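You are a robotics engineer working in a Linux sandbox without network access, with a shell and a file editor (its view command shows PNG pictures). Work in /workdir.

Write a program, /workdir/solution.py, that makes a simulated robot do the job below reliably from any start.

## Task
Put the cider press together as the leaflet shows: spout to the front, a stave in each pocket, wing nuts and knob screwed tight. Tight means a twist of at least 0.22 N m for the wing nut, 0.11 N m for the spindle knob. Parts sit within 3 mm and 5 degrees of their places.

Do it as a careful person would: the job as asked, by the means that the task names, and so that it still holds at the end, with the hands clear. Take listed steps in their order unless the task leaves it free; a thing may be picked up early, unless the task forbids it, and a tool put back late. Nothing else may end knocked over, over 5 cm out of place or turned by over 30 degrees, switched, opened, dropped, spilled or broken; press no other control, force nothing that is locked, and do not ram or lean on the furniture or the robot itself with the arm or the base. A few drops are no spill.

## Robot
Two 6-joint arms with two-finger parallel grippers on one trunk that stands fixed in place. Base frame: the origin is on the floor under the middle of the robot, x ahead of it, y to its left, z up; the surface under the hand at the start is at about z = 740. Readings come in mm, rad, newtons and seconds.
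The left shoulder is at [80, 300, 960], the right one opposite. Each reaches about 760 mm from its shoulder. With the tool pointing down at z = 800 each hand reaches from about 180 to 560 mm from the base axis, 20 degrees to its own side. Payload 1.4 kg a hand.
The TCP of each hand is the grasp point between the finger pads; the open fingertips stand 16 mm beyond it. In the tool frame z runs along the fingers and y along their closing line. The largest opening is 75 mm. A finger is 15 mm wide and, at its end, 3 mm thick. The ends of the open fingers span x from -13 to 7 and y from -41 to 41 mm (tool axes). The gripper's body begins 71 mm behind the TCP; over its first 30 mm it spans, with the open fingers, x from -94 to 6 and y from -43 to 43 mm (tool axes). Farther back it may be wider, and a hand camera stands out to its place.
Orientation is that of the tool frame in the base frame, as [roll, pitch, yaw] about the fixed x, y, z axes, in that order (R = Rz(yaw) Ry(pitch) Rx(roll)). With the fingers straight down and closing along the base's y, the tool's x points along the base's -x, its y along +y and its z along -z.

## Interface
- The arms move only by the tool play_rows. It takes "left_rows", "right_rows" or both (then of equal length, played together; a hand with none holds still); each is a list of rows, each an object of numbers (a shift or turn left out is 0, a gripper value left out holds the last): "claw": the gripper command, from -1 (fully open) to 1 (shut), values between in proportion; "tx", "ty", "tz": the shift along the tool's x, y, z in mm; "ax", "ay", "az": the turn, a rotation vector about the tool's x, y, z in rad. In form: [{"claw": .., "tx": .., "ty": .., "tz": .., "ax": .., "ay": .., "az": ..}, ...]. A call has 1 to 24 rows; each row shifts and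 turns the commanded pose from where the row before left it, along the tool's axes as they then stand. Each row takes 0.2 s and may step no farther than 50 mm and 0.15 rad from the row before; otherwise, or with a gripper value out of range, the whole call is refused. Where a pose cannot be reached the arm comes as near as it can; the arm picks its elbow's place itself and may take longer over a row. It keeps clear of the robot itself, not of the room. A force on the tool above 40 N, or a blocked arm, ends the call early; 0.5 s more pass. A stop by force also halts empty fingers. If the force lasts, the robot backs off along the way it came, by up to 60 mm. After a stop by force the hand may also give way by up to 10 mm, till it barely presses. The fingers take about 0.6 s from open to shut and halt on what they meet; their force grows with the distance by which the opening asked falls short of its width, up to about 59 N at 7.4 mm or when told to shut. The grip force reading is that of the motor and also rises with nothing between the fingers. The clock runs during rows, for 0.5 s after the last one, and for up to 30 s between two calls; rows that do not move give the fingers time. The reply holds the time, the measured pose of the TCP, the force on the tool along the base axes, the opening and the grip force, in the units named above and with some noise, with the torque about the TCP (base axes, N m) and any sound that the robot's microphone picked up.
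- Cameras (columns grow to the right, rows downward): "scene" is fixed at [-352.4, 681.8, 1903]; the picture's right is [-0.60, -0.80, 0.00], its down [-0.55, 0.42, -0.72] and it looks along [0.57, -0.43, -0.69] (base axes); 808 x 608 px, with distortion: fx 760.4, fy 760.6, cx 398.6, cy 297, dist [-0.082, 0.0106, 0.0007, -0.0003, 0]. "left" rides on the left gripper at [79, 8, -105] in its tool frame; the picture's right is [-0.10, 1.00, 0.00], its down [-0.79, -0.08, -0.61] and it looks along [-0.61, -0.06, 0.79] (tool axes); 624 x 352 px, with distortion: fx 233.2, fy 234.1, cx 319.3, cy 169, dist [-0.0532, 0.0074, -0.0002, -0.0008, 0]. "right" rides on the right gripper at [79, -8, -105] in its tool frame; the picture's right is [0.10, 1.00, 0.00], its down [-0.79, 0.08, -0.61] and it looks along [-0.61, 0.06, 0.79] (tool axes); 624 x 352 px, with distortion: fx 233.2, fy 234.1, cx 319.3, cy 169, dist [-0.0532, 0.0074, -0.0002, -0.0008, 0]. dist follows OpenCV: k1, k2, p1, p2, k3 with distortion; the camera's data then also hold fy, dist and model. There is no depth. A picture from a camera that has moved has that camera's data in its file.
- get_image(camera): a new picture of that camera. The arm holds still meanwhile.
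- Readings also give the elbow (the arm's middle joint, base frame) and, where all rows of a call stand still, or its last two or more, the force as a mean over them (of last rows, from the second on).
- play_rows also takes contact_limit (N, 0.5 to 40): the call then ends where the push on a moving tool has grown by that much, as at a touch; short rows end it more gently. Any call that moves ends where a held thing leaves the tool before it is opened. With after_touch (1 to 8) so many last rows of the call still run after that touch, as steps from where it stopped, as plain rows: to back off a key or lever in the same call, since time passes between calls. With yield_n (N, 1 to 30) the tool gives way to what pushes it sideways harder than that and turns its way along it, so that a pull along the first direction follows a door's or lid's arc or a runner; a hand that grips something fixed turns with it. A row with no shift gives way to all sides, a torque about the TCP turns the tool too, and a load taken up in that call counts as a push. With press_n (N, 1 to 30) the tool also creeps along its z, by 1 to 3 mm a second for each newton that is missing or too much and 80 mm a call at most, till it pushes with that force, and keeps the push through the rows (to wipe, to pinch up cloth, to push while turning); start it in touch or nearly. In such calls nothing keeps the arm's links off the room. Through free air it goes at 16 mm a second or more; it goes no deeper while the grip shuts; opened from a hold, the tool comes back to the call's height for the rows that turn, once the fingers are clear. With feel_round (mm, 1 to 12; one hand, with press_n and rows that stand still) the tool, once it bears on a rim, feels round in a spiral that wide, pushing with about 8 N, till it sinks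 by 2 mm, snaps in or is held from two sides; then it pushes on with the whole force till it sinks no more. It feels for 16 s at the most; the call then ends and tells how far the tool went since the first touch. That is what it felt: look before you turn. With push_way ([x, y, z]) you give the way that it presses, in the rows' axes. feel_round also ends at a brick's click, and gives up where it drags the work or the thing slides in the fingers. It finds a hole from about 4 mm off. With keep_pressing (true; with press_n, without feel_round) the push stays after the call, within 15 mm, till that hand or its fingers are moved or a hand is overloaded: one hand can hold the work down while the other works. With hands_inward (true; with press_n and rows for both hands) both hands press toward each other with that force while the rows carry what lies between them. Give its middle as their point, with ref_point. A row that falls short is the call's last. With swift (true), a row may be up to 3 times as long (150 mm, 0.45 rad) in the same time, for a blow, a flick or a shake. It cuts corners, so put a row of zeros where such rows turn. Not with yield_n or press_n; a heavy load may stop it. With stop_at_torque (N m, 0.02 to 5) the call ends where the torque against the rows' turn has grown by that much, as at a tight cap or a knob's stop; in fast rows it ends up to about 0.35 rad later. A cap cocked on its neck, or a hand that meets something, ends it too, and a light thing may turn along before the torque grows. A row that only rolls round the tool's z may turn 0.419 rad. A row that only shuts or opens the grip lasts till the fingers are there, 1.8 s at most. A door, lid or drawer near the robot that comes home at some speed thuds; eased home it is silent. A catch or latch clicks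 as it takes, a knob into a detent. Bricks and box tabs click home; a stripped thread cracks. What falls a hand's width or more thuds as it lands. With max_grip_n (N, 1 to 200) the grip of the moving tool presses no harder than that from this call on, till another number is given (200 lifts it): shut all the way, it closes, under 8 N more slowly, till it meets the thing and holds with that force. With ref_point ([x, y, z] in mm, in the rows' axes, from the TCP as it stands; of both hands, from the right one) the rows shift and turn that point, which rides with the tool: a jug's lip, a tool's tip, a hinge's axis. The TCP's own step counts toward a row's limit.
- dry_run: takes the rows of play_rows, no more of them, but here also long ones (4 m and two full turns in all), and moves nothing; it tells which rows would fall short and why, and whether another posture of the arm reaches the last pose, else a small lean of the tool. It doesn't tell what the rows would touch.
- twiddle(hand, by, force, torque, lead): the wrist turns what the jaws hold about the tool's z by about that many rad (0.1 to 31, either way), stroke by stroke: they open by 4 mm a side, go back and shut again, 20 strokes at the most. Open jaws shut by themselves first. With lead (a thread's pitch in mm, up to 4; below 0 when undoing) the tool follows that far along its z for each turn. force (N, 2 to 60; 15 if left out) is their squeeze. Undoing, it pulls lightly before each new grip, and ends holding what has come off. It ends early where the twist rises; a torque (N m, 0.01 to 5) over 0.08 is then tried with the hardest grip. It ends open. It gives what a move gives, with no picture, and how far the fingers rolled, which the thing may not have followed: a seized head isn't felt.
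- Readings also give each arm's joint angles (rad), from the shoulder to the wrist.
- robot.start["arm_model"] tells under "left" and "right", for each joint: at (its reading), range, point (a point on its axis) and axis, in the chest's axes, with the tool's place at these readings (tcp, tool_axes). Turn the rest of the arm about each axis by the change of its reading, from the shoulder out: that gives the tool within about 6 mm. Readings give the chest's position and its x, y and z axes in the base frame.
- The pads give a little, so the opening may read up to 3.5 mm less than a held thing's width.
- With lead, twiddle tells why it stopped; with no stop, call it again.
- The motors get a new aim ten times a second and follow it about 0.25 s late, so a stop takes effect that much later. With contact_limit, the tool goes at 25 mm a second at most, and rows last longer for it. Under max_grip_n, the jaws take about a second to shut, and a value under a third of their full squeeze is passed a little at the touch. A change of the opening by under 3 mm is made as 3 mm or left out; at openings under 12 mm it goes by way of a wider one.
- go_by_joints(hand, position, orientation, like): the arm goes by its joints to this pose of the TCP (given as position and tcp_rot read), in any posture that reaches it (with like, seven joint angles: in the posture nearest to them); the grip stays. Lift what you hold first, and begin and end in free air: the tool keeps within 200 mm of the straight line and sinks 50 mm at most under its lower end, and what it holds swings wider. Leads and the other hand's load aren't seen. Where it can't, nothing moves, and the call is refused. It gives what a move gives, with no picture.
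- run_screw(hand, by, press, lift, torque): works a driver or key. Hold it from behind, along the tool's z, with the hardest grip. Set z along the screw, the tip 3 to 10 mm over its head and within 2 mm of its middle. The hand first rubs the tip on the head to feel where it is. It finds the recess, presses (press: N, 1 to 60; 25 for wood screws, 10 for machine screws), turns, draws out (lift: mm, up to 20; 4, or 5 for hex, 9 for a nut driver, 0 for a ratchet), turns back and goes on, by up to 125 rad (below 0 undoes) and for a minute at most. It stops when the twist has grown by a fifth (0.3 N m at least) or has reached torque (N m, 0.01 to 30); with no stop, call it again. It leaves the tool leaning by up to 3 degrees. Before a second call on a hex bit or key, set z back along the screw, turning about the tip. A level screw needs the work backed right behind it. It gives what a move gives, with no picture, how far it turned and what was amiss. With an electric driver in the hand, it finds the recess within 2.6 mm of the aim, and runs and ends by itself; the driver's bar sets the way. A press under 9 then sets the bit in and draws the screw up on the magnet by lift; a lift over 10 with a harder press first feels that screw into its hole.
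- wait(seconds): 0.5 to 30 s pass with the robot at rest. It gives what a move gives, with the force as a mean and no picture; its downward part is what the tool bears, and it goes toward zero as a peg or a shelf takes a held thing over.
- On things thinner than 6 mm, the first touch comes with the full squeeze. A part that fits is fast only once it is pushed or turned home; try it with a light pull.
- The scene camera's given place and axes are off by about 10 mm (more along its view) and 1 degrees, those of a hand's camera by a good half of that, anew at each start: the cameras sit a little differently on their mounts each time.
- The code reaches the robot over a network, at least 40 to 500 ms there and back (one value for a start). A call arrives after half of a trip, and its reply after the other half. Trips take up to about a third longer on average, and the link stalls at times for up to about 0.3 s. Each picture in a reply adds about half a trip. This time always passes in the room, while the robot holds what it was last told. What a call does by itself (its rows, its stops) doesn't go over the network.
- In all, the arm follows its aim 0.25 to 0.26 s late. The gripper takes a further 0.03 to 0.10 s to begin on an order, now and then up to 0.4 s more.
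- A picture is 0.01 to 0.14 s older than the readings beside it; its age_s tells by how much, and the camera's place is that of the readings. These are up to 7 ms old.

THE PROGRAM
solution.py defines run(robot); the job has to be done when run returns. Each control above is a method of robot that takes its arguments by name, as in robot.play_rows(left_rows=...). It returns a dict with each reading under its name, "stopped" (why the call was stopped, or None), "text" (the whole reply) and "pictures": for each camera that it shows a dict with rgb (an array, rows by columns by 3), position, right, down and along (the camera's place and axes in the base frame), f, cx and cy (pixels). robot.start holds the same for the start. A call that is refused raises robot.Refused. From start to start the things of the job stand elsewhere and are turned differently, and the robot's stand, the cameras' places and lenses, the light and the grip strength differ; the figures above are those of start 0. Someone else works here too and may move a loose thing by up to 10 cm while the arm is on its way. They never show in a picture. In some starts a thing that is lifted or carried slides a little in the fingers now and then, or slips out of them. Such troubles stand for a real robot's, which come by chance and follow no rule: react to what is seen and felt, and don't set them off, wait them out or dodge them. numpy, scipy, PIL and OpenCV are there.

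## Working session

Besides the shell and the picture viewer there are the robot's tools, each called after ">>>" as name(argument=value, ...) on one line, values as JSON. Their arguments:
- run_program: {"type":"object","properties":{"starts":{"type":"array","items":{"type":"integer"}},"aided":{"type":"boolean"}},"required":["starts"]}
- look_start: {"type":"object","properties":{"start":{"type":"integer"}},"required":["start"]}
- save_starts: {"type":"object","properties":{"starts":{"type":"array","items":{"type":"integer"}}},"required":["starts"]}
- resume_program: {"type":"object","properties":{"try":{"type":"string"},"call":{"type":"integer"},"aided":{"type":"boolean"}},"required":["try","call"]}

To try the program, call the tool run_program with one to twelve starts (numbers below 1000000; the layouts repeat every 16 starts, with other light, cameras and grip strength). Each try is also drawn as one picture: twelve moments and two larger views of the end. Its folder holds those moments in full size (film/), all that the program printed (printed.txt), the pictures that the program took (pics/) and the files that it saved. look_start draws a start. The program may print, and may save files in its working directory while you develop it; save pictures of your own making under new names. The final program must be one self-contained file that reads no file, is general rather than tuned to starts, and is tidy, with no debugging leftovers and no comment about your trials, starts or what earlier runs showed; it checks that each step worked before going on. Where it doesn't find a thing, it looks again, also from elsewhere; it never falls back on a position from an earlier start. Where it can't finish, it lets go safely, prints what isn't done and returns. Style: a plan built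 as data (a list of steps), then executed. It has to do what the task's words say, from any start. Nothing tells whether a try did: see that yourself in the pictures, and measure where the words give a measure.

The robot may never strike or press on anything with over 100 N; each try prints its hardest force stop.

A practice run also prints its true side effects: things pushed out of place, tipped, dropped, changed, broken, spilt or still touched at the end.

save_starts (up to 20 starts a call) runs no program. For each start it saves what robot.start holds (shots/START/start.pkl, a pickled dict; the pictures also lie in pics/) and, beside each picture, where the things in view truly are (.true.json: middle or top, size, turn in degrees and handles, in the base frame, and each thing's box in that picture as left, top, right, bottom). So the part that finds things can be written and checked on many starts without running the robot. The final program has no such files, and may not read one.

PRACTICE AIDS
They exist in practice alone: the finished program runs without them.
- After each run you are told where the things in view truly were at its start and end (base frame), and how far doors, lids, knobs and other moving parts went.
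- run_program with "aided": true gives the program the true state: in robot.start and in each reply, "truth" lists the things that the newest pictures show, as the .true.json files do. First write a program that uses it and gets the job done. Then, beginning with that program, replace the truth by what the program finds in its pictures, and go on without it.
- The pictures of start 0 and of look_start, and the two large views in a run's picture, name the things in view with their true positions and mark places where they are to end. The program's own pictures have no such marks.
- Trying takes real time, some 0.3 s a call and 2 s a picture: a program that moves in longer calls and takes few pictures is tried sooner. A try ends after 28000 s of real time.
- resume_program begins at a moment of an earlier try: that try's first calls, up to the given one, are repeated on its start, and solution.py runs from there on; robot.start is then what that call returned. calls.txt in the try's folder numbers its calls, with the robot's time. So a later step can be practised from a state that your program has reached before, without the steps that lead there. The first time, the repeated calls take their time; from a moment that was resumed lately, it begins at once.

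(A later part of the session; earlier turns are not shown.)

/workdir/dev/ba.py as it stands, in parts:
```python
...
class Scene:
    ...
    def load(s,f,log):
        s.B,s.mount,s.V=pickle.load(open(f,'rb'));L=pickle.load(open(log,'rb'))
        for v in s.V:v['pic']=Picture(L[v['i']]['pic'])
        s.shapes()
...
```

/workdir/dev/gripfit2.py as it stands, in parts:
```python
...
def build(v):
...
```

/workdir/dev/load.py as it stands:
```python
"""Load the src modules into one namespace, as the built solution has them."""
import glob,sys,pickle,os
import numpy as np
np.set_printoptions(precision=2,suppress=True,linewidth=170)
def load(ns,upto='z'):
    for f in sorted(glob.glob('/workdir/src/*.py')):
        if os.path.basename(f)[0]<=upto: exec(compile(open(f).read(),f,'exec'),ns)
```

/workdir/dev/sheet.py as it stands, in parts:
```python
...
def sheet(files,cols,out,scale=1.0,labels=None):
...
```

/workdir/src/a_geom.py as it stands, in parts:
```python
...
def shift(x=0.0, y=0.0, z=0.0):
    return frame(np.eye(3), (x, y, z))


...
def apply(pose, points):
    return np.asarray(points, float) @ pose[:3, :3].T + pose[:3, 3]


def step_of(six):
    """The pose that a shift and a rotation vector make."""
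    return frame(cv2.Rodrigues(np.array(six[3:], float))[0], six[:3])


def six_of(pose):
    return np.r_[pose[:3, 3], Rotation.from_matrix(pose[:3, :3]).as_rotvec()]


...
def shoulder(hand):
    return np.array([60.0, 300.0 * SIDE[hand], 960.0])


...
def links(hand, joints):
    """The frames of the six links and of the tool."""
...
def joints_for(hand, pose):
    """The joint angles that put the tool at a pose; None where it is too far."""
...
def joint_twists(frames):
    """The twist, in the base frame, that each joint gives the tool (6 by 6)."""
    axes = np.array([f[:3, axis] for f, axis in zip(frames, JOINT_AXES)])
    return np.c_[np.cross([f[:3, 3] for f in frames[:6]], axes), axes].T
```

View /workdir/start0/pics/000_scene.png

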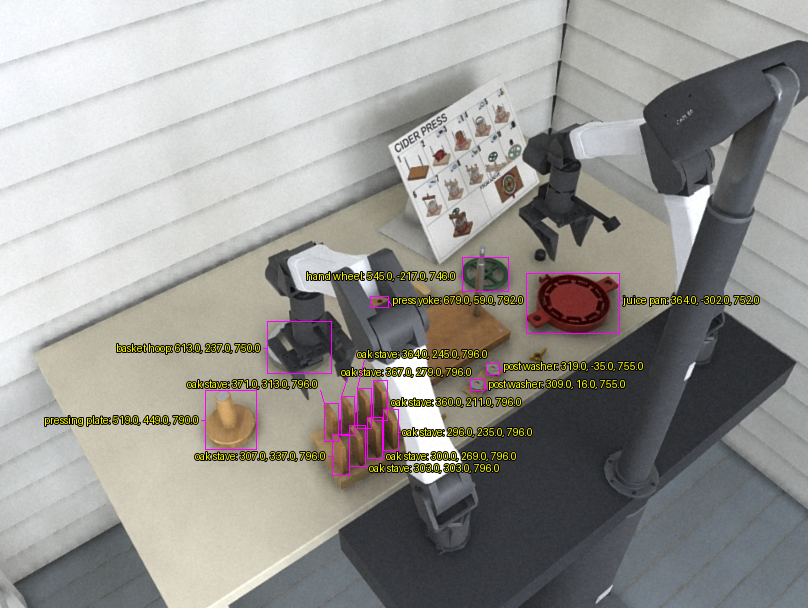

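```bash
cd /workdir; ls view | head -100; cat dev/sheet.py dev/zoom.py dev/ba1.py dev/ba2.py; cat solution.py; ls runs/004_start10; cat shots/0/pics/000_scene.true.json | head -c 2500
```

```text
a.png
b.png
import sys,cv2,numpy as np
def sheet(files,cols,out,scale=1.0,labels=None):
    ims=[cv2.imread(f) if isinstance(f,str) else f for f in files]
    ims=[cv2.resize(i,None,fx=scale,fy=scale,interpolation=cv2.INTER_AREA if scale<1 else cv2.INTER_CUBIC) for i in ims]
    h=max(i.shape[0] for i in ims);w=max(i.shape[1] for i in ims)
    rows=(len(ims)+cols-1)//cols
    S=np.zeros((rows*h,cols*w,3),np.uint8)
    for k,i in enumerate(ims):
        r,c=divmod(k,cols); S[r*h:r*h+i.shape[0],c*w:c*w+i.shape[1]]=i
        lab=labels[k] if labels else (files[k].split('/')[-1] if isinstance(files[k],str) else str(k))
        cv2.putText(S,lab,(c*w+3,r*h+14),0,0.45,(0,255,255),1)
    cv2.imwrite(out,S)
if __name__=='__main__':
    sheet(sys.argv[4:],int(sys.argv[2]),sys.argv[1],float(sys.argv[3]))
import cv2,numpy as np
def zoom(rgb,x0,y0,x1,y1,k,gamma=1.0,grid=20,gain=1):
    im=rgb[y0:y1,x0:x1,::-1].astype('f4')/255
    im=(np.clip(im*gain,0,1)**gamma*255)
    im=cv2.resize(im,None,fx=k,fy=k,interpolation=cv2.INTER_CUBIC).clip(0,255).astype('u1')
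    if grid:
        for x in range((x0//grid+1)*grid,x1,grid):
            u=int((x-x0+.5)*k);cv2.putText(im,str(x),(u-12,10),0,0.35,(0,0,255),1)
            for y in range((y0//grid+1)*grid,y1,grid):
                v=int((y-y0+.5)*k);cv2.circle(im,(u,v),1,(0,0,255),-1)
        for y in range((y0//grid+1)*grid,y1,grid): cv2.putText(im,str(y),(0,int((y-y0+.5)*k)+4),0,0.35,(0,0,255),1)
    return im
exec(open('/workdir/dev/ba.py').read())
L=pickle.load(open('runs/004_start10/log.pkl','rb'))
s=Scene();s.shapes();flat=spread((20,20,.001),(.001,.001,20));rnd=spread((20,20,.001),.001)
s.B={'base':['base',stand(455,0,740),flat],'pan':['pan',stand(381,-324,740),flat],'hoop':['hoop',stand(534,262,740),spread(.001,.001)],'plate':['plate',stand(549,430,740),rnd],
 'wheel':['wheel',stand(548,-225,740,-107*DEG),flat],'yoke':['yoke',stand(673,54,740,3*DEG),flat],'rack':['rack',stand(346.7,252.5,740),flat]}
for k,(x,y) in enumerate([(313.7,252.5+34*i) for i in range(-2,3)]+[(379.7,252+34*i+17) for i in range(-2,2)]):s.B[f'stave{k}']=['stave',stand(x,y,746,PI/2),spread(1,1)]
s.mount={}
for h,i in (('right',14),('left',41)):s.mount[h],sup=fit_mount(h,Picture(L[i]['pic']));print(h,sup,six_of(inv(camera_mount(h))@s.mount[h]))
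s.V=[];off={h:np.zeros(6) for h in HANDS};wide={h:1 for h in HANDS}
for i,e in enumerate(L):
    h=e['cam']
    if h=='scene':continue
    q=joints_read(e['r'],h);fr=links(h,q+off[h]);v=dict(i=i,pic=Picture(e['pic']),hand=h,q=q,w=e['r'][h+'_grip_width'],cam=fr[-1]@s.mount[h])
    Jw=joint_twists(fr);Cq=np.diag((np.array([.5,.5,.5,1.5,1.5,1.5])*DEG*(1.5 if wide[h] else .5))**2)
    # all bodies as one shape
    class All:pass
    big=make('base');parts=[(s.S[k],P) for n,(k,P,_) in s.B.items() if length(P[:3,3]-v['cam'][:3,3])<420]
    big.points=np.vstack([apply(P,S.points) for S,P in parts]);o=np.cumsum([0]+[len(S.points) for S,P in parts])
    big.edges=np.vstack([S.edges+o[k] for k,(S,P) in enumerate(parts)]);big.edge_normals=np.vstack([S.edge_normals@P[:3,:3].T for S,P in parts]);big.creased=np.concatenate([S.creased for S,P in parts])
    big.triangles=np.vstack([apply(P,S.triangles) for S,P in parts]);big.normals=np.vstack([S.normals@P[:3,:3].T for S,P in parts]);big.radius=5000
    A=adjoint(v['cam']);cov=Jw@Cq@Jw.T+A@spread(2,.2)@A.T
    f=best_fit(v['pic'],big,inv(v['cam']),cov,[(gripper_shape(v['w'],1.5),inv(s.mount[h]))],tries=6000)
    v['cam']=inv(f.pose);qq=joints_for(h,v['cam']@inv(s.mount[h]))
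    0 and print(i,e['tag'],round(f.support,2),round(f.seen),(qq-q)/DEG)
    if f.support>.3:off[h]=qq-q if wide[h] else .5*(off[h]+qq-q);wide[h]=0
    s.V.append(v)
for nm in ('hoop','plate','wheel','yoke'):s.B[nm][2]=spread((.01,.01,.001),(.001,.001,.001 if nm in('hoop','plate') else 1))
s.V=[v for v in s.V if v['i']!=16]
for r in (6,5,4,3):s.adjust(r,lambda k,a:False,4)
fixed={('stave','H')}
for r in (4,3,3,2,2,1.5):s.adjust(r,lambda k,a:(k,a) not in fixed and k not in('knob','nut','washer','rest','cradle'),4,2)
s.report();print({n:six_of(b[1]) for n,b in s.B.items() if n in('base','pan','rack')})
s.save('dev/s10.pkl')
sheet([s.draw(i) for i in (0,4,9,15,20,25,27,36,42)],3,'view/a.png')
exec(open('/workdir/dev/ba.py').read())
s=Scene();s.load('dev/s10.pkl','runs/004_start10/log.pkl')
I={v['i']:k for k,v in enumerate(s.V)}
def onz(i,u,v,z):  # flipped pixel
    V=s.V[I[i]];d=V['cam'][:3,:3]@V['pic'].rays([(623-u,351-v)])[0];return V['cam'][:3,3]+d*(z-V['cam'][2,3])/d[2]
print('screw',onz(10,103.5,243.5,764.3)-s.B['base'][1][:3,3],onz(21,213.5,213.5,764.3)-s.B['base'][1][:3,3])
print('knob',onz(14,300.5,272,745),'nut',onz(17,300,252,751),onz(17,268,240,762),onz(17,330,245.5,762),'nut2',onz(30,420,236,751),onz(30,438,238,762))
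print('cradle',[onz(44,*p) for p in ((345,268,764),(377,262,764),(415,286,764),(384,298,764),(431,224,764),(452,218,764),(490,236,764),(470,242,764),(388,337,740))])
DIM['pan'].update(R=80,Ri=77,f=4,l0=62,l1=65,lh=21.5);DIM['base'].update(sx=66,sy=113);DIM['hoop'].update(Rs=64,t=3);DIM['yoke'].update(c0=76.5,c1=79,sq=5.5)
flat=spread((20,20,.001),(.001,.001,20));rnd=spread((20,20,.001),.001)
k=onz(14,300.5,272,745);s.B['knob']=['knob',stand(k[0],k[1],740),rnd]
k=onz(17,300,252,751);a=onz(17,268,240,762)-onz(17,330,245.5,762);s.B['nut0']=['nut',stand(k[0],k[1],740,math.atan2(a[1],a[0])),flat]
s.B['washer0']=['washer',stand(300,6,754),rnd];s.B['washer1']=['washer',stand(314,-44,754),rnd];s.B['rest']=['rest',stand(307,-19,740,16*DEG),flat]
c=np.mean([onz(44,*p) for p in ((345,268,764),(377,262,764),(415,286,764),(384,298,764),(431,224,764),(452,218,764),(490,236,764),(470,242,764))],0)
s.B['cradle']=['cradle',stand(c[0],c[1],740),flat];DIM['cradle'].update(x=28,y=70,yi=48,h=24)
for r in (2.5,2,1.5):s.adjust(r,lambda k,a:k in('cradle','rest'),4,2)
for r in (1.2,1,1,.8):s.adjust(r,lambda k,a:(k,a)!=('stave','H'),4,1.5)
s.report();print({n:six_of(b[1]) for n,b in s.B.items() if n in('base','pan','cradle','rest','washer0')})
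s.save('dev/s10b.pkl')
sheet([s.close(I[i],n) for i,n in ((1,'pan'),(5,'pan'),(12,'wheel'),(15,'knob'),(17,'nut0'),(18,'nut0'),(18,'rest'),(44,'cradle'),(38,'hoop'),(40,'plate'))]+[s.close(I[13],'yoke',half=40,at=(0,0,55)),s.close(I[23],'base',half=40,at=(0,-102,195))],4,'view/a.png')
import sys
sys.path.insert(0,'/workdir/dev')
from lib0 import *
def run(robot):
    b=Bot(robot)
    b.go('left',tool([300,300,950],0,0))
    P=np.array([330,60,900.])
    b.go('right',view_pose('right',P+[0,0,70],300,60,60,up=14))
    for hd in (-150,-120,-75,-30,15,60):
        if not b.go('left',tool(P,hd,0)):continue
        c=(tool(P,hd,0)@[-20,0,-75,1])[:3]
        b.go('right',view_pose('right',c,250,60,62,up=12)); b.snap('right','grip%d'%hd)
        b.go('right',view_pose('right',P+[0,0,70],300,60,60,up=14))
    b.go('left',tool(P,-30,0));b.claw('left',1);b.go('right',view_pose('right',P+[0,0,50],230,60,62,up=12));b.snap('right','gripc')
    b.go('right',view_pose('right',P+[0,0,70],300,60,60,up=14))
    b.go('left',tool(P,-120,0));b.go('right',view_pose('right',P+[0,0,50],230,60,62,up=12));b.snap('right','gripc')
    b.go('right',view_pose('right',P+[0,0,100],380,60,70,up=10));b.snap('right','far');b.snap('scene','far')
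    b.go('left',tool(P,-30,0));b.snap('right','far');b.snap('scene','far')
    b.go('left',tool([300,400,1000],0,60));b.go('right',tool([300,-400,1000],0,60))
    for c in (-1,-0.5,0,0.5,0.8,1):
        b.r=robot.play_rows(left_rows=[dict(claw=c)],right_rows=[dict(claw=c)]);b.snap('left','claw');b.snap('right','claw')
        print(c,b.r['left_grip_width'],b.r['right_grip_width'],b.r['left_grasp_force'],b.r['time_s'])
    b.save()
calls.txt
film
film.png
log.pkl
pics
printed.txt
solution.py
{"time_s": 0.0, "things": [{"name": "juice pan", "centre": [364.0, -302.0, 752.0], "size": [236.0, 184.0, 24.0], "yaw": 85.0, "tilt": 0, "foot_top_z": [740.0, 764.0], "box": [526, 273, 619, 333]}, {"name": "oak stave", "centre": [307.0, 337.0, 796.0], "size": [10.0, 32.0, 100.0], "yaw": -96.0, "tilt": 0, "foot_top_z": [746.0, 846.0], "box": [332, 434, 349, 475]}, {"name": "oak stave", "centre": [303.0, 303.0, 796.0], "size": [10.0, 32.0, 100.0], "yaw": -96.0, "tilt": 0, "foot_top_z": [746.0, 846.0], "box": [349, 425, 365, 466]}, {"name": "oak stave", "centre": [300.0, 269.0, 796.0], "size": [10.0, 32.0, 100.0], "yaw": -96.0, "tilt": 0, "foot_top_z": [746.0, 846.0], "box": [367, 417, 382, 458]}, {"name": "oak stave", "centre": [296.0, 235.0, 796.0], "size": [10.0, 32.0, 100.0], "yaw": -96.0, "tilt": 0, "foot_top_z": [746.0, 846.0], "box": [383, 409, 398, 450]}, {"name": "oak stave", "centre": [293.0, 201.0, 796.0], "size": [10.0, 32.0, 100.0], "yaw": -96.0, "tilt": 0, "foot_top_z": [746.0, 846.0]}, {"name": "oak stave", "centre": [371.0, 313.0, 796.0], "size": [10.0, 32.0, 100.0], "yaw": -96.0, "tilt": 0, "foot_top_z": [746.0, 846.0], "box": [324, 403, 338, 441]}, {"name": "oak stave", "centre": [367.0, 279.0, 796.0], "size": [10.0, 32.0, 100.0], "yaw": -96.0, "tilt": 0, "foot_top_z":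 [746.0, 846.0], "box": [341, 396, 354, 435]}, {"name": "oak stave", "centre": [364.0, 245.0, 796.0], "size": [10.0, 32.0, 100.0], "yaw": -96.0, "tilt": 0, "foot_top_z": [746.0, 846.0], "box": [357, 388, 371, 428]}, {"name": "oak stave", "centre": [360.0, 211.0, 796.0], "size": [10.0, 32.0, 100.0], "yaw": -96.0, "tilt": 0, "foot_top_z": [746.0, 846.0], "box": [373, 380, 387, 420]}, {"name": "basket hoop", "centre": [613.0, 237.0, 750.0], "size": [136.0, 134.0, 21.0], "yaw": 102.0, "tilt": 0, "foot_top_z": [740.0, 761.0], "box": [267, 321, 331, 373]}, {"name": "pressing plate", "centre": [519.0, 449.0, 790.0], "size": [94.0, 94.0, 100.0], "yaw": 140.0, "tilt": 0, "foot_top_z": [740.0, 840.0], "box": [205, 390, 256, 449]}, {"name": "press yoke", "centre": [679.0, 59.0, 792.0], "size": [244.0, 34.0, 102.0], "yaw": -178.0, "tilt": 8, "foot_top_z": [725.0, 859.0], "box": [370, 296, 388, 307]}, {"name": "post washer", "centre": [309.0, 16.0, 755.0], "size": [26.0, 26.0, 2.0], "yaw": -79.0, "tilt": 0, "foot_top_z": [754.0, 756.0], "box": [470, 379, 484, 390]}, {"name": "post washer", "centre": [319.0, -35.0, 755.0], "size": [26.0, 26.0, 2.0], "yaw": -79.0, "tilt": 0, "foot_top_z": [75
```

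```bash
cd /workdir
cat > dev/t1.py <<'E'
exec(open('/workdir/dev/ba.py').read())
L=pickle.load(open('runs/004_start10/log.pkl','rb'))
print([(i,e['cam'][0],e['tag']) for i,e in enumerate(L)])
ims=[np.ascontiguousarray(L[i]['pic']['rgb'][::-1,::-1,::-1]) for i in (1,5,9,12,13,15,17,18,23,27,38,40)]
sheet(ims,3,'view/a.png',1.0,[str(i) for i in (1,5,9,12,13,15,17,18,23,27,38,40)])
E
python dev/t1.py
```

```text
[(0, 's', ''), (1, 'r', 'pan'), (2, 'r', 'pan'), (3, 'r', 'pan'), (4, 'r', 'pan'), (5, 'r', 'pan'), (6, 'r', 'pan'), (7, 'r', 'pan'), (8, 'r', 'pan'), (9, 'r', 'pan'), (10, 'r', 'wheel'), (11, 'r', 'wheel'), (12, 'r', 'wheel'), (13, 'r', 'wheel'), (14, 'r', 'knob'), (15, 'r', 'knob'), (16, 'r', 'knob'), (17, 'r', 'nut'), (18, 'r', 'nut'), (19, 'r', 'nut'), (20, 'r', 'nut'), (21, 'r', 'nut'), (22, 'r', 'post'), (23, 'r', 'post'), (24, 'r', 'post'), (25, 'r', 'post'), (26, 'r', 'base'), (27, 'r', 'base'), (28, 'r', 'base'), (29, 'l', 'rack'), (30, 'l', 'rack'), (31, 'l', 'rack'), (32, 'l', 'rack'), (33, 'l', 'rack'), (34, 'l', 'rack'), (35, 'l', 'hoop'), (36, 'l', 'hoop'), (37, 'l', 'hoop'), (38, 'l', 'hoop'), (39, 'l', 'hoop'), (40, 'l', 'plate'), (41, 'l', 'plate'), (42, 'l', 'plate'), (43, 'l', 'plate'), (44, 'l', 'yoke'), (45, 'l', 'base'), (46, 'l', 'base'), (47, 'l', 'base')]
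```

View /workdir/view/a.png

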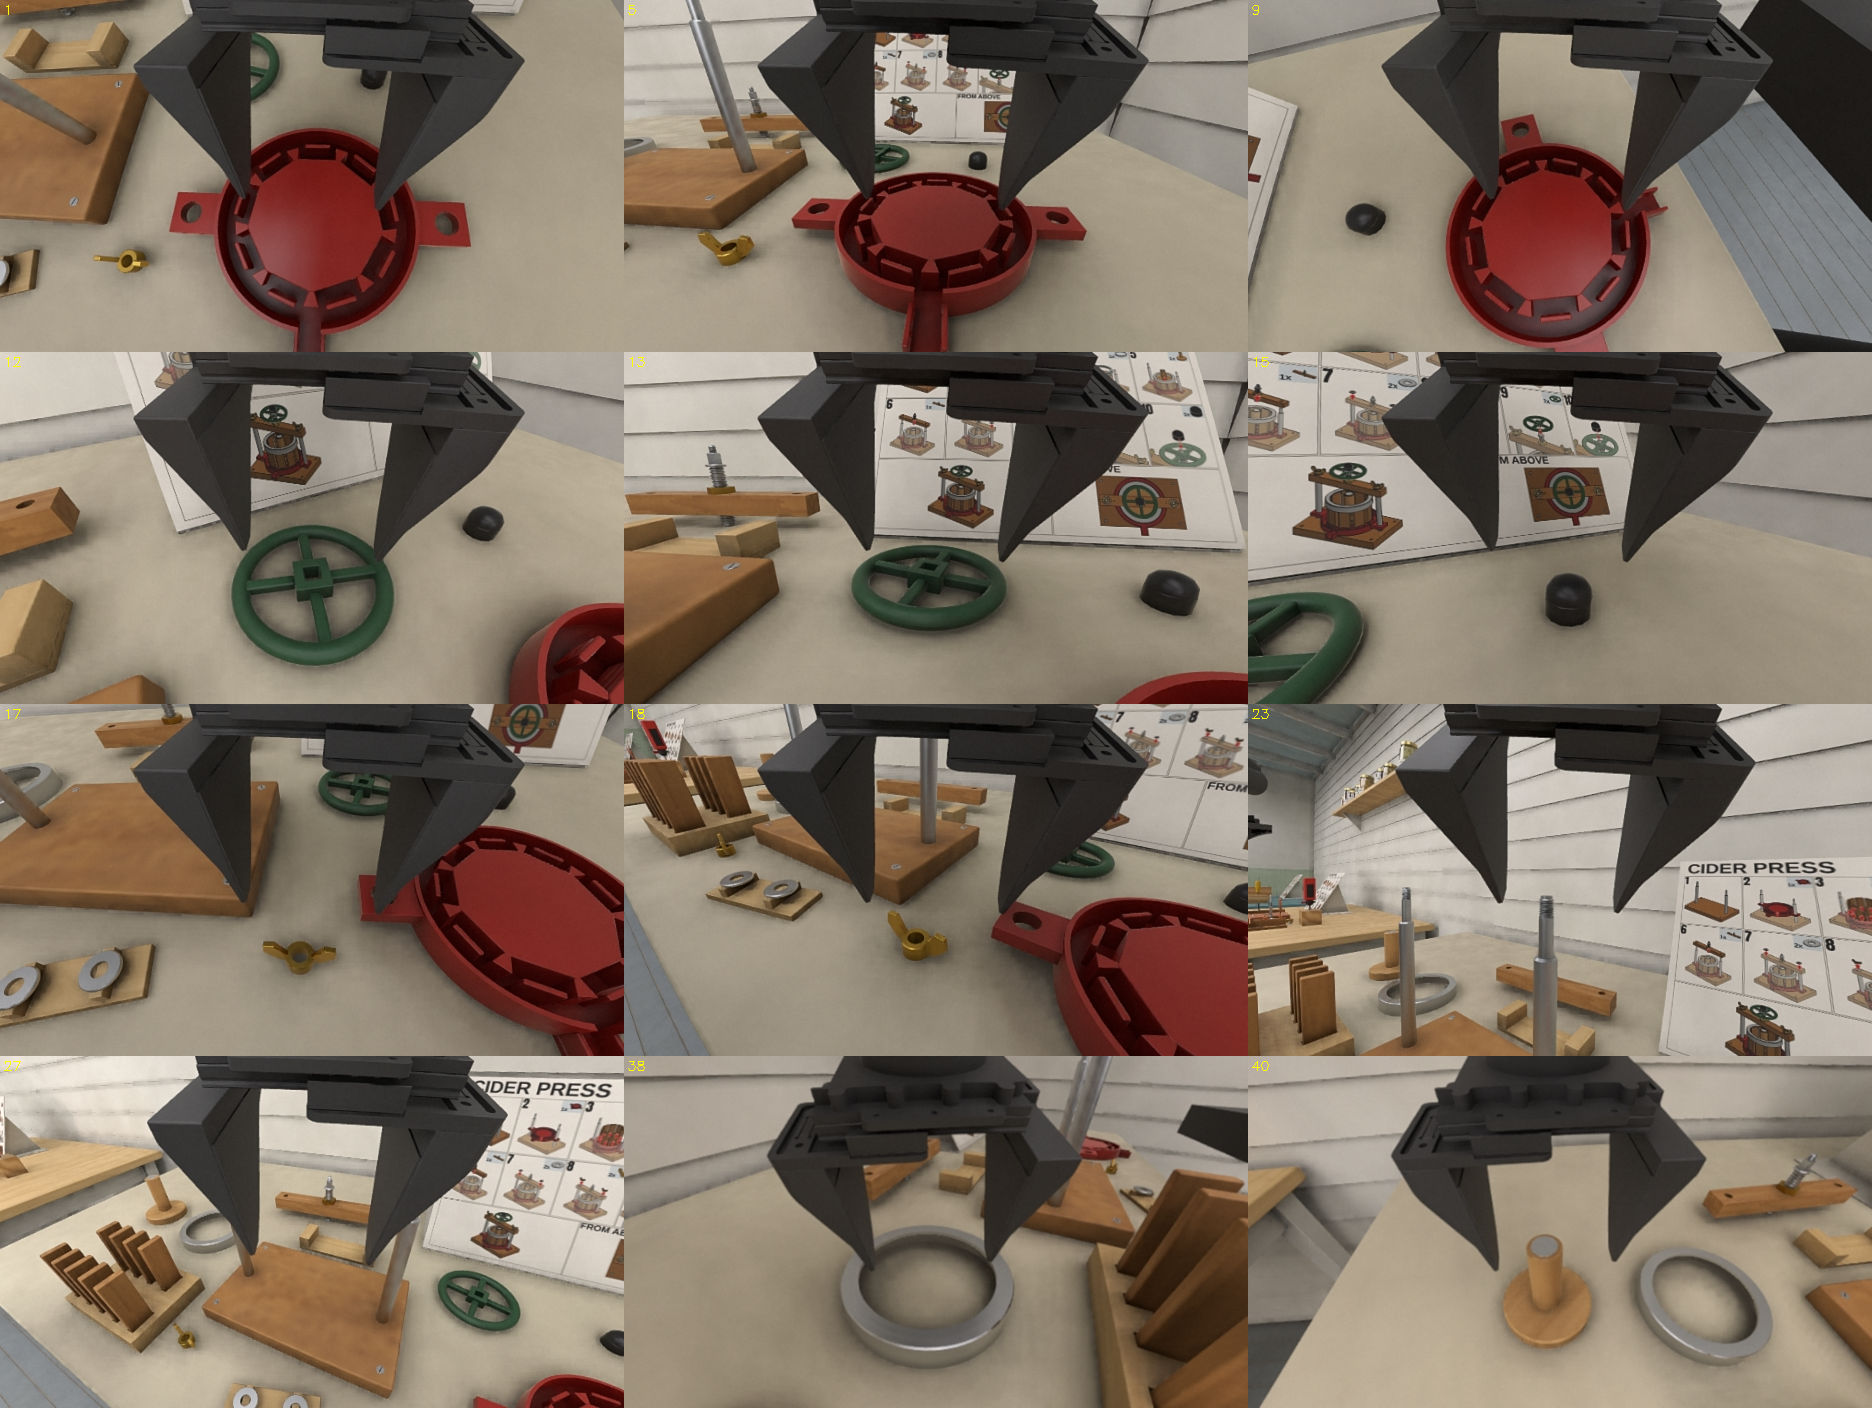

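```bash
cd /workdir; cat > dev/err1.py <<'E'
exec(open('/workdir/dev/ba.py').read())
B,mount,V=pickle.load(open('dev/s10b.pkl','rb'));L=pickle.load(open('runs/004_start10/log.pkl','rb'))
MASS=[(1,(0,0,130),1.5),(2,(-55,0,130),1.0),(3,(0,0,40),.4),(4,(0,0,20),.4),(5,(10,0,75),.7)]
def grav(h,q):
    fr=links(h,q);J=joint_twists(fr);t=np.zeros(6)
    for k,c,m in MASS:
        p=apply(fr[k],c);f=np.array([0,0,-9.81*m]);w=np.r_[f,np.cross(p,f)];t[:k+1]+=(J.T@w)[:k+1]
    return t/1000
for h in HANDS:
    prev=None
    for v in V:
        if v['hand']!=h:continue
        qq=joints_for(h,v['cam']@inv(mount[h]));e=L[v['i']];qc=joints_for(h,e['cmd'][h])
        print(v['i'],'q',np.round(v['q']/DEG).astype(int),'err',np.round((qq-v['q'])/DEG,1),'cmd-read',np.round((qc-v['q'])/DEG,1),'g',np.round(grav(h,v['q']),1)[1:],'d',np.sign(v['q']-prev).astype(int) if prev is not None else '')
        prev=v['q']
E
python dev/err1.py
```

```text
29 q [ -8  13 112  55   0  -8] err [ 0.1  3.1 -3.1  3.4 -1.3  0.4] cmd-read [-0.6 -1.   0.5  0.8  0.1 -0.8] g [ 6.6  4.8 -0.1 -0.  -0. ] d 
30 q [-6 38 81 80  2 -6] err [-0.3  3.3 -5.1  4.8 -1.5  0.3] cmd-read [-0.2 -0.3  0.   0.5  0.4 -0.2] g [ 9.5  4.4 -0.6 -0.  -0. ] d [ 1  1 -1  1  1  1]
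31 q [-12  11 113  56   0  38] err [ 0.3  3.1 -2.8  3.2 -1.1  0.7] cmd-read [-0.5 -0.4 -0.1  0.4  0.1 -0.3] g [ 6.4  4.8 -0.1  0.  -0. ] d [-1 -1  1 -1 -1  1]
32 q [ -5  10 115  56   0 -55] err [-0.3  3.1 -2.9  3.2 -1.3  0.4] cmd-read [-0.5 -0.5  0.   0.2  0.2 -0.7] g [ 6.2  4.8 -0.  -0.1 -0. ] d [ 1 -1  1 -1 -1 -1]
33 q [ -4   7 118  55  10  86] err [-0.3  3.  -2.6  3.  -1.2  0.3] cmd-read [-0.4 -0.7 -0.1  0.4  0.2 -0.1] g [ 5.8  4.8  0.  -0.   0. ] d [ 1 -1  1 -1  1  1]
34 q [-11 -13 133  45  -3 -10] err [ 0.3  3.4 -1.6  1.7 -1.2  1. ] cmd-read [-1.  -0.1 -0.4  0.7 -0.4 -1.1] g [3.4 5.3 0.3 0.  0. ] d [-1 -1  1 -1 -1 -1]
35 q [-4 54 49 77  0 -4] err [ 0.4 -3.6  6.6 -2.4  0.   3.2] cmd-read [-0.1 -0.5 -0.   0.2  0.2 -0.2] g [11.8  5.  -0.1 -0.  -0. ] d [ 1  1 -1  1  1  1]
36 q [-1 37 79 56  5 29] err [-0.5  3.6 -5.2  5.4 -1.2  0. ] cmd-read [-0.2 -0.7 -0.1  0.3  0.1 -0.5] g [10.2  5.2  0.2 -0.   0. ] d [ 1 -1  1 -1  1  1]
37 q [ -7  36  79  57  -6 -37] err [-0.1  3.5 -5.1  5.3 -1.1  0.4] cmd-read [-0.4 -0.1 -0.6  0.7 -0.1 -0.7] g [10.2  5.2  0.2  0.  -0. ] d [-1 -1 -1  1 -1 -1]
38 q [-1 46 81 43 17 58] err [-0.4  3.2 -5.2  5.6 -1.2 -0.1] cmd-read [-0.3  0.3 -0.5  0.5  0.1 -0.3] g [11.   5.   0.3 -0.1 -0. ] d [ 1  1  1 -1  1  1]
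39 q [-5 53 67 56  9 65] err [-0.3  3.7 -6.4  6.2 -1.1  0.1] cmd-read [-0.5 -0.1 -0.   0.2 -0.3 -0.3] g [11.7  5.   0.1 -0.  -0. ] d [-1  1 -1  1 -1  1]
40 q [16 52 53 65  3 16] err [-1.3  4.8 -8.2  7.1 -1.1 -0.6] cmd-read [-0.  -0.3  0.1  0.4  0.  -0.2] g [11.8  5.3  0.2 -0.  -0. ] d [ 1 -1 -1  1 -1 -1]
41 q [ 14  21 106  23  -3  -5] err [-1.1  2.9 -3.5  4.5 -1.2 -0.6] cmd-read [-0.5 -1.1  0.5  0.1 -0.4 -0.6] g [ 8.5  5.4  0.7  0.  -0. ] d [-1 -1  1 -1 -1 -1]
42 q [25 28 95 35 21 41] err [-1.5  2.6 -3.2  3.9 -1.2 -1.2] cmd-read [-0.  -0.3 -0.   0.2  0.2 -0.3] g [ 9.4  5.4  0.5 -0.2 -0. ] d [ 1  1 -1  1  1  1]
43 q [ 15  52  53  66  -2 -15] err [ -0.8   6.3 -10.9   8.8  -0.9  -0.4] cmd-read [-0.2 -0.6  1.2 -0.2 -0.2 -0.5] g [11.8  5.3  0.2  0.   0. ] d [-1  1 -1  1 -1 -1]
44 q [-19  51  68  22   7   8] err [ 0.1  3.8 -6.3  6.5 -1.   0.6] cmd-read [-0.   0.6 -1.6  0.8  0.2 -0.1] g [12.4  5.9  0.9 -0.  -0. ] d [-1 -1  1 -1  1  1]
45 q [-34  31  74  65  -1   6] err [ 0.9  2.9 -3.7  4.5 -1.6  1.3] cmd-read [-1.1  1.1 -2.3  1.4  1.5 -0.5] g [ 9.7  5.3  0.2  0.  -0. ] d [-1 -1  1  1 -1 -1]
46 q [-41  20  87  58  -6 -19] err [ 0.7  2.3 -2.1  3.6 -1.3  1.6] cmd-read [ 0.   0.1 -0.7  1.6  0.4 -0.7] g [ 8.3  5.4  0.3  0.  -0. ] d [-1 -1  1 -1 -1 -1]
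47 q [-27  31  76  63  11  42] err [ 0.4  3.2 -4.1  4.5 -1.4  0.9] cmd-read [-0.3  0.  -0.9 -0.2 -0.5 -0.1] g [ 9.6  5.3  0.2 -0.1  0. ] d [ 1  1 -1  1  1  1]
1 q [-3 48 79 73  1 -3] err [-1.  -0.3  0.6 -1.1 -2.2  1.2] cmd-read [-0.1  0.3 -0.1  0.   0.  -0. ] g [10.4  4.2 -0.6 -0.  -0. ] d 
2 q [ -4  25 111  45   1  -4] err [-1.  -0.2  0.5 -0.8 -2.2  1. ] cmd-read [-0.2 -0.4  0.4 -0.2 -0.6 -0.3] g [ 7.8  4.4 -0.1 -0.   0. ] d [-1 -1  1 -1 -1 -1]
3 q [  1  21 116  43   0 -59] err [-1.4 -0.2  0.6 -0.8 -2.4  0.8] cmd-read [ 0.2 -0.5  0.4 -0.3  0.1  0.2] g [ 7.3  4.3 -0.  -0.1 -0. ] d [ 1 -1  1 -1 -1 -1]
4 q [-10  21 116  43   0  50] err [-1.  -0.1  0.3 -0.6 -2.1  1.1] cmd-read [-0.2  0.1  0.  -0.1 -0.   0.1] g [ 7.4  4.3 -0.   0.1 -0. ] d [-1  1 -1  1  1  1]
5 q [ -6   0 146   9  -2  -5] err [-1.6 -0.1  0.4 -0.7 -2.5  0.9] cmd-read [ 0.2  0.1  0.2 -0.5 -0.1 -0.2] g [4.5 4.5 0.6 0.  0. ] d [ 1 -1  1 -1 -1 -1]
6 q [ 14  -2 144  21  25  55] err [-1.2 -0.3  0.7 -0.9 -2.1  0.9] cmd-read [ 0.1 -0.2 -0.1 -0.1  0.3  0.1] g [ 4.2  4.5  0.4 -0.2  0. ] d [ 1 -1 -1  1  1  1]
7 q [-25   3 138  27 -28 -67] err [-1.4  0.2  0.1 -0.3 -3.   0.7] cmd-read [-0.2  0.5 -0.2  0.1 -0.3 -0.4] g [4.9 4.4 0.3 0.2 0. ] d [-1  1 -1  1 -1 -1]
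8 q [  10   14  129   36   10 -100] err [-1.5 -0.4  0.7 -0.9 -2.5  0.7] cmd-read [ 0.2  0.4 -0.3 -0.   0.2 -0.2] g [ 6.2  4.2  0.1 -0.2  0. ] d [ 1  1 -1  1  1 -1]
9 q [-19  16 125  38 -10  91] err [-0.9  0.2 -0.2  0.  -2.1  1.1] cmd-read [-0.1  0.3 -0.3  0.3 -0.1  0.1] g [ 6.5  4.1  0.   0.2 -0. ] d [-1  1 -1  1 -1  1]
10 q [10 48 80 32  3  9] err [-1.  -0.4  1.3 -1.  -2.1  1.1] cmd-read [-0.4 -0.1  0.7 -0.4 -0.1 -0.1] g [11.4  5.2  0.5 -0.   0. ] d [ 1  1 -1 -1  1 -1]
11 q [ 10  59  58  54  -5 -34] err [-1.1 -0.5  1.5 -1.1 -1.9  1.2] cmd-read [-0.   0.8 -0.9  0.7 -0.3 -0.3] g [12.4  5.2  0.2  0.   0. ] d [ 1  1 -1  1 -1 -1]
12 q [ 8 60 56 56  6 37] err [-0.9 -0.3  1.1 -0.8 -2.1  1.2] cmd-read [-0.2  0.   0.3 -0.4  0.   0.3] g [12.4  5.2  0.2 -0.   0. ] d [-1  1 -1  1  1  1]
13 q [ 10  36 108   2   6   9] err [-1.2 -0.1  0.8 -0.8 -2.3  0.9] cmd-read [ 0.2 -0.2  0.  -0.2  0.1 -0. ] g [ 9.7  4.8  0.8 -0.  -0. ] d [ 1 -1  1 -1 -1 -1]
14 q [-10  50  76  34  -3  -9] err [-0.9 -0.4  1.  -1.  -2.3  1.3] cmd-read [ 0.   1.  -1.2  0.5 -0.5 -0.1] g [11.6  5.3  0.5  0.   0. ] d [-1  1 -1  1 -1 -1]
15 q [ -6  40 100   8  13  19] err [-1.   0.   0.5 -0.6 -2.2  1.3] cmd-read [ 0.1 -0.3  0.3 -0.4  0.3  0.4] g [10.4  5.   0.8 -0.1  0. ] d [ 1 -1  1 -1  1  1]
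17 q [ 21  32 108  40   0  21] err [-1.2 -0.2  0.8 -0.8 -1.6  1.1] cmd-read [ 0.   0.9 -0.6  0.1 -0.2  0.3] g [ 8.6  4.2 -0.1  0.   0. ] d [ 1 -1  1  1 -1  1]
18 q [ 24  16 133  11  -2  -6] err [-1.3 -0.1  0.8 -0.8 -1.8  0.9] cmd-read [ 0.  -0.   0.1 -0.5 -0.2 -0. ] g [6.5 4.2 0.5 0.  0. ] d [ 1 -1  1 -1 -1 -1]
19 q [ 17  13 140   4 -20 -39] err [-1.2 -0.1  0.7 -0.6 -2.1  0.8] cmd-read [-0.  -0.1  0.1 -0.3 -0.1  0. ] g [ 5.9  4.   0.5  0.1 -0. ] d [-1 -1  1 -1 -1 -1]
20 q [ 27  23 121  30  -9 -63] err [-1.4 -0.2  1.  -1.  -1.9  0.9] cmd-read [ 0.2  0.6 -0.6  0.2  0.3  0.3] g [7.4 4.1 0.1 0.  0. ] d [ 1  1 -1  1  1 -1]
21 q [ 22  26 120  27   8  52] err [-1.  -0.1  0.6 -0.7 -1.8  1. ] cmd-read [ 0.1 -1.2  0.4  2.5  0.3 -0.2] g [ 7.8  4.1  0.2 -0.  -0. ] d [-1  1 -1 -1  1  1]
22 q [24 12 92 46 -5 -5] err [-0.5 -0.7  1.3 -0.5 -1.7  1.3] cmd-read [ 0.2  0.7 -1.2  1.1  1.9  0. ] g [ 7.5  5.8  0.7  0.  -0. ] d [ 1 -1 -1  1 -1 -1]
23 q [ 23  -1 122   9  -7  -4] err [-0.8 -0.6  0.9 -0.2 -1.9  0.9] cmd-read [ 0.1 -0.  -1.   1.7  1.9 -0.6] g [ 5.9  6.1  1.1  0.  -0. ] d [-1 -1  1 -1 -1  1]
24 q [ 37   0 122   8  28  24] err [-0.8 -0.4  1.1 -0.8 -2.1  0.6] cmd-read [ 0.4  1.2 -1.1  1.   2.1 -0.4] g [ 6.   6.   1.1 -0.2 -0. ] d [ 1  1  1 -1  1  1]
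25 q [ 12   7 110  23 -37 -35] err [-0.8 -0.6  0.8 -0.  -2.   1.1] cmd-read [ 0.3  0.  -1.   1.8  2.1 -0.5] g [ 6.9  5.9  0.9  0.3 -0. ] d [-1  1 -1  1 -1 -1]
26 q [34 31 73 65 -3 -6] err [-0.6 -0.6  1.6 -0.9 -1.5  1.4] cmd-read [ 0.3  1.6 -1.8  1.2  2.2  0.8] g [ 9.6  5.3  0.2  0.  -0. ] d [ 1  1 -1  1  1  1]
27 q [40 19 88 58  3 19] err [-0.5 -0.5  1.4 -0.6 -1.3  1.5] cmd-read [ 0.6  1.  -1.3  1.4  2.4  1. ] g [ 8.2  5.4  0.3 -0.  -0. ] d [ 1 -1  1 -1  1  1]
28 q [ 30  25  82  61 -11 -30] err [-0.4 -0.8  1.6 -0.8 -1.8  1.5] cmd-read [-0.7  2.2 -1.5 -1.9  3.6 -0.3] g [ 8.9  5.3  0.3  0.1 -0. ] d [-1  1 -1  1 -1 -1]
```

```bash
cd /workdir; cat > dev/err2.py <<'E'
exec(open('/workdir/dev/ba.py').read())
from scipy.optimize import least_squares
B,mount,V=pickle.load(open('dev/s10b.pkl','rb'));L=pickle.load(open('runs/004_start10/log.pkl','rb'))
MASS=[(1,(0,0,130),1.5),(2,(-55,0,130),1.0),(3,(0,0,40),.4),(4,(0,0,20),.4),(5,(10,0,75),.7)]
def grav(h,q):
    fr=links(h,q);J=joint_twists(fr);t=np.zeros(6)
    for k,c,m in MASS:
        p=apply(fr[k],c);f=np.array([0,0,-9.81*m]);w=np.r_[f,np.cross(p,f)];t[:k+1]+=(J.T@w)[:k+1]
    return t/1000
for h in HANDS:
    W=[v for v in V if v['hand']==h];prev=W[0]['q']
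    for v in W:v['d']=np.sign(v['q']-prev);prev=v['q'];v['g']=grav(h,v['q'])
    W=[v for v in W if v['i'] not in(35,)]
    for name,use in (('off','o'),('off+tool','ot'),('off+g','og'),('off+g+tool','ogt'),('off+g+tool+base','ogtb'),('off+tool+base','otb'),('ogt+backlash','ogtd'),('ogt+scale','ogts'),('all','ogtbds')):
        def res(x,full=False):
            o,g,t,b,d,s=x.reshape(6,6);out=[]
            for v in W:
                q=v['q']+DEG*(o+g*v['g']+d*v['d']+s*v['q'])
                P=links(h,q)[-1]@step_of(t*[1,1,1,DEG,DEG,DEG]);S=shift(*shoulder(h));P=S@step_of(b*[1,1,1,DEG,DEG,DEG])@inv(S)@P
                e=six_of(inv(P)@v['cam']@inv(mount[h]));out.append(e/[1,1,1,DEG,DEG,DEG])
            out=np.array(out)
            if full:return out
            w=np.repeat([ (1/s_ if c in use else 1e3) for c,s_ in zip('ogtbds',(3,.5,3,3,.5,1))],6)
            return np.r_[(out/[.6,.6,.6,.15,.15,.15]).ravel(),x*w]
        r=least_squares(res,np.zeros(36),loss='soft_l1');e=res(r.x,True)
        print(h,name,'rms',np.sqrt((e**2).mean(0)))
        for c,row in zip('ogtbds',r.x.reshape(6,6)):
            if c in use and name in('off+g+tool','all','ogt+backlash','off+g'):print('     ',c,row)
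E
python dev/err2.py
```

```text
left off rms [3.3  5.03 3.95 0.22 0.31 0.16]
left off+tool rms [2.93 5.12 3.14 0.23 0.3  0.17]
left off+g rms [2.71 4.92 1.8  0.34 0.54 0.17]
      o [-0.31  4.9  -6.4   4.11 -1.27  0.21]
      g [ 0.   -0.22  0.56  0.23 -0.69  0.  ]
left off+g+tool rms [2.47 4.92 1.31 0.3  0.47 0.17]
      o [-0.31  3.79 -8.35  5.15 -1.36  0.32]
      g [-0.   -0.18  0.86  0.37 -0.48  0.  ]
      t [-0.77  0.57  7.21  0.16  0.11 -0.12]
left off+g+tool+base rms [0.52 1.08 0.34 0.1  0.18 0.13]
left off+tool+base rms [0.65 1.2  0.34 0.1  0.26 0.13]
left ogt+backlash rms [2.15 4.84 1.46 0.29 0.44 0.18]
      o [-0.35  3.71 -6.73  4.7  -1.32  0.45]
      g [-0.   -0.15  0.59  0.44 -0.5   0.  ]
      t [-1.33  1.    4.91  0.12  0.1  -0.28]
      d [-0.12  0.02  0.24  0.19 -0.06 -0.08]
left ogt+scale rms [1.65 1.21 1.67 0.3  0.46 0.63]
left all rms [0.42 0.88 0.34 0.1  0.14 0.12]
      o [-0.27  0.61  1.01  2.5  -1.09  0.04]
      g [ 0.   -0.06  0.12  0.71  0.06  0.  ]
      t [ 0.04  0.08  0.39 -0.13 -0.04 -0.03]
      b [16.65  0.39 -1.6  -0.04 -0.71 -0.27]
      d [-0.06  0.02  0.04 -0.02 -0.04 -0.02]
      s [-0.03  0.32 -0.31  0.4  -0.1  -0.06]
right off rms [1.8  1.75 0.65 0.26 0.31 0.18]
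right off+tool rms [1.62 1.77 0.64 0.26 0.3  0.17]
right off+g rms [1.48 1.56 0.64 0.26 0.24 0.17]
      o [-0.99 -0.35 -0.09 -0.7  -2.05  1.13]
      g [ 0.    0.02  0.15  0.29 -0.18  0.02]
right off+g+tool rms [1.23 1.49 0.64 0.27 0.23 0.16]
      o [-1.06 -0.68 -0.25 -0.25 -2.09  0.77]
      g [-0.    0.04  0.13  0.45  0.1   0.02]
      t [ 0.82  0.62  1.88  0.   -0.12  0.28]
right off+g+tool+base rms [0.47 0.82 0.24 0.12 0.11 0.11]
right off+tool+base rms [0.69 0.99 0.32 0.13 0.2  0.11]
right ogt+backlash rms [1.25 1.41 0.65 0.27 0.23 0.16]
      o [-1.06 -0.59 -0.25 -0.33 -2.09  0.77]
      g [0.   0.03 0.13 0.48 0.13 0.02]
      t [ 0.67  0.62  1.41 -0.01 -0.13  0.28]
      d [-0.07 -0.02 -0.01  0.06 -0.04 -0.01]
right ogt+scale rms [1.14 1.43 0.58 0.28 0.21 0.15]
right all rms [0.34 0.66 0.24 0.11 0.08 0.06]
      o [-0.33  0.86  0.19 -0.33 -2.48  0.92]
      g [ 0.   -0.02 -0.    0.67  0.04  0.  ]
      t [-0.11  0.37  0.47  0.15 -0.28  0.61]
      b [-0.35 -3.28 -1.77 -0.24 -1.15 -0.33]
      d [-0.11 -0.03 -0.01 -0.   -0.06 -0.01]
      s [ 0.11  0.45 -0.03  0.27 -0.39  0.03]
```

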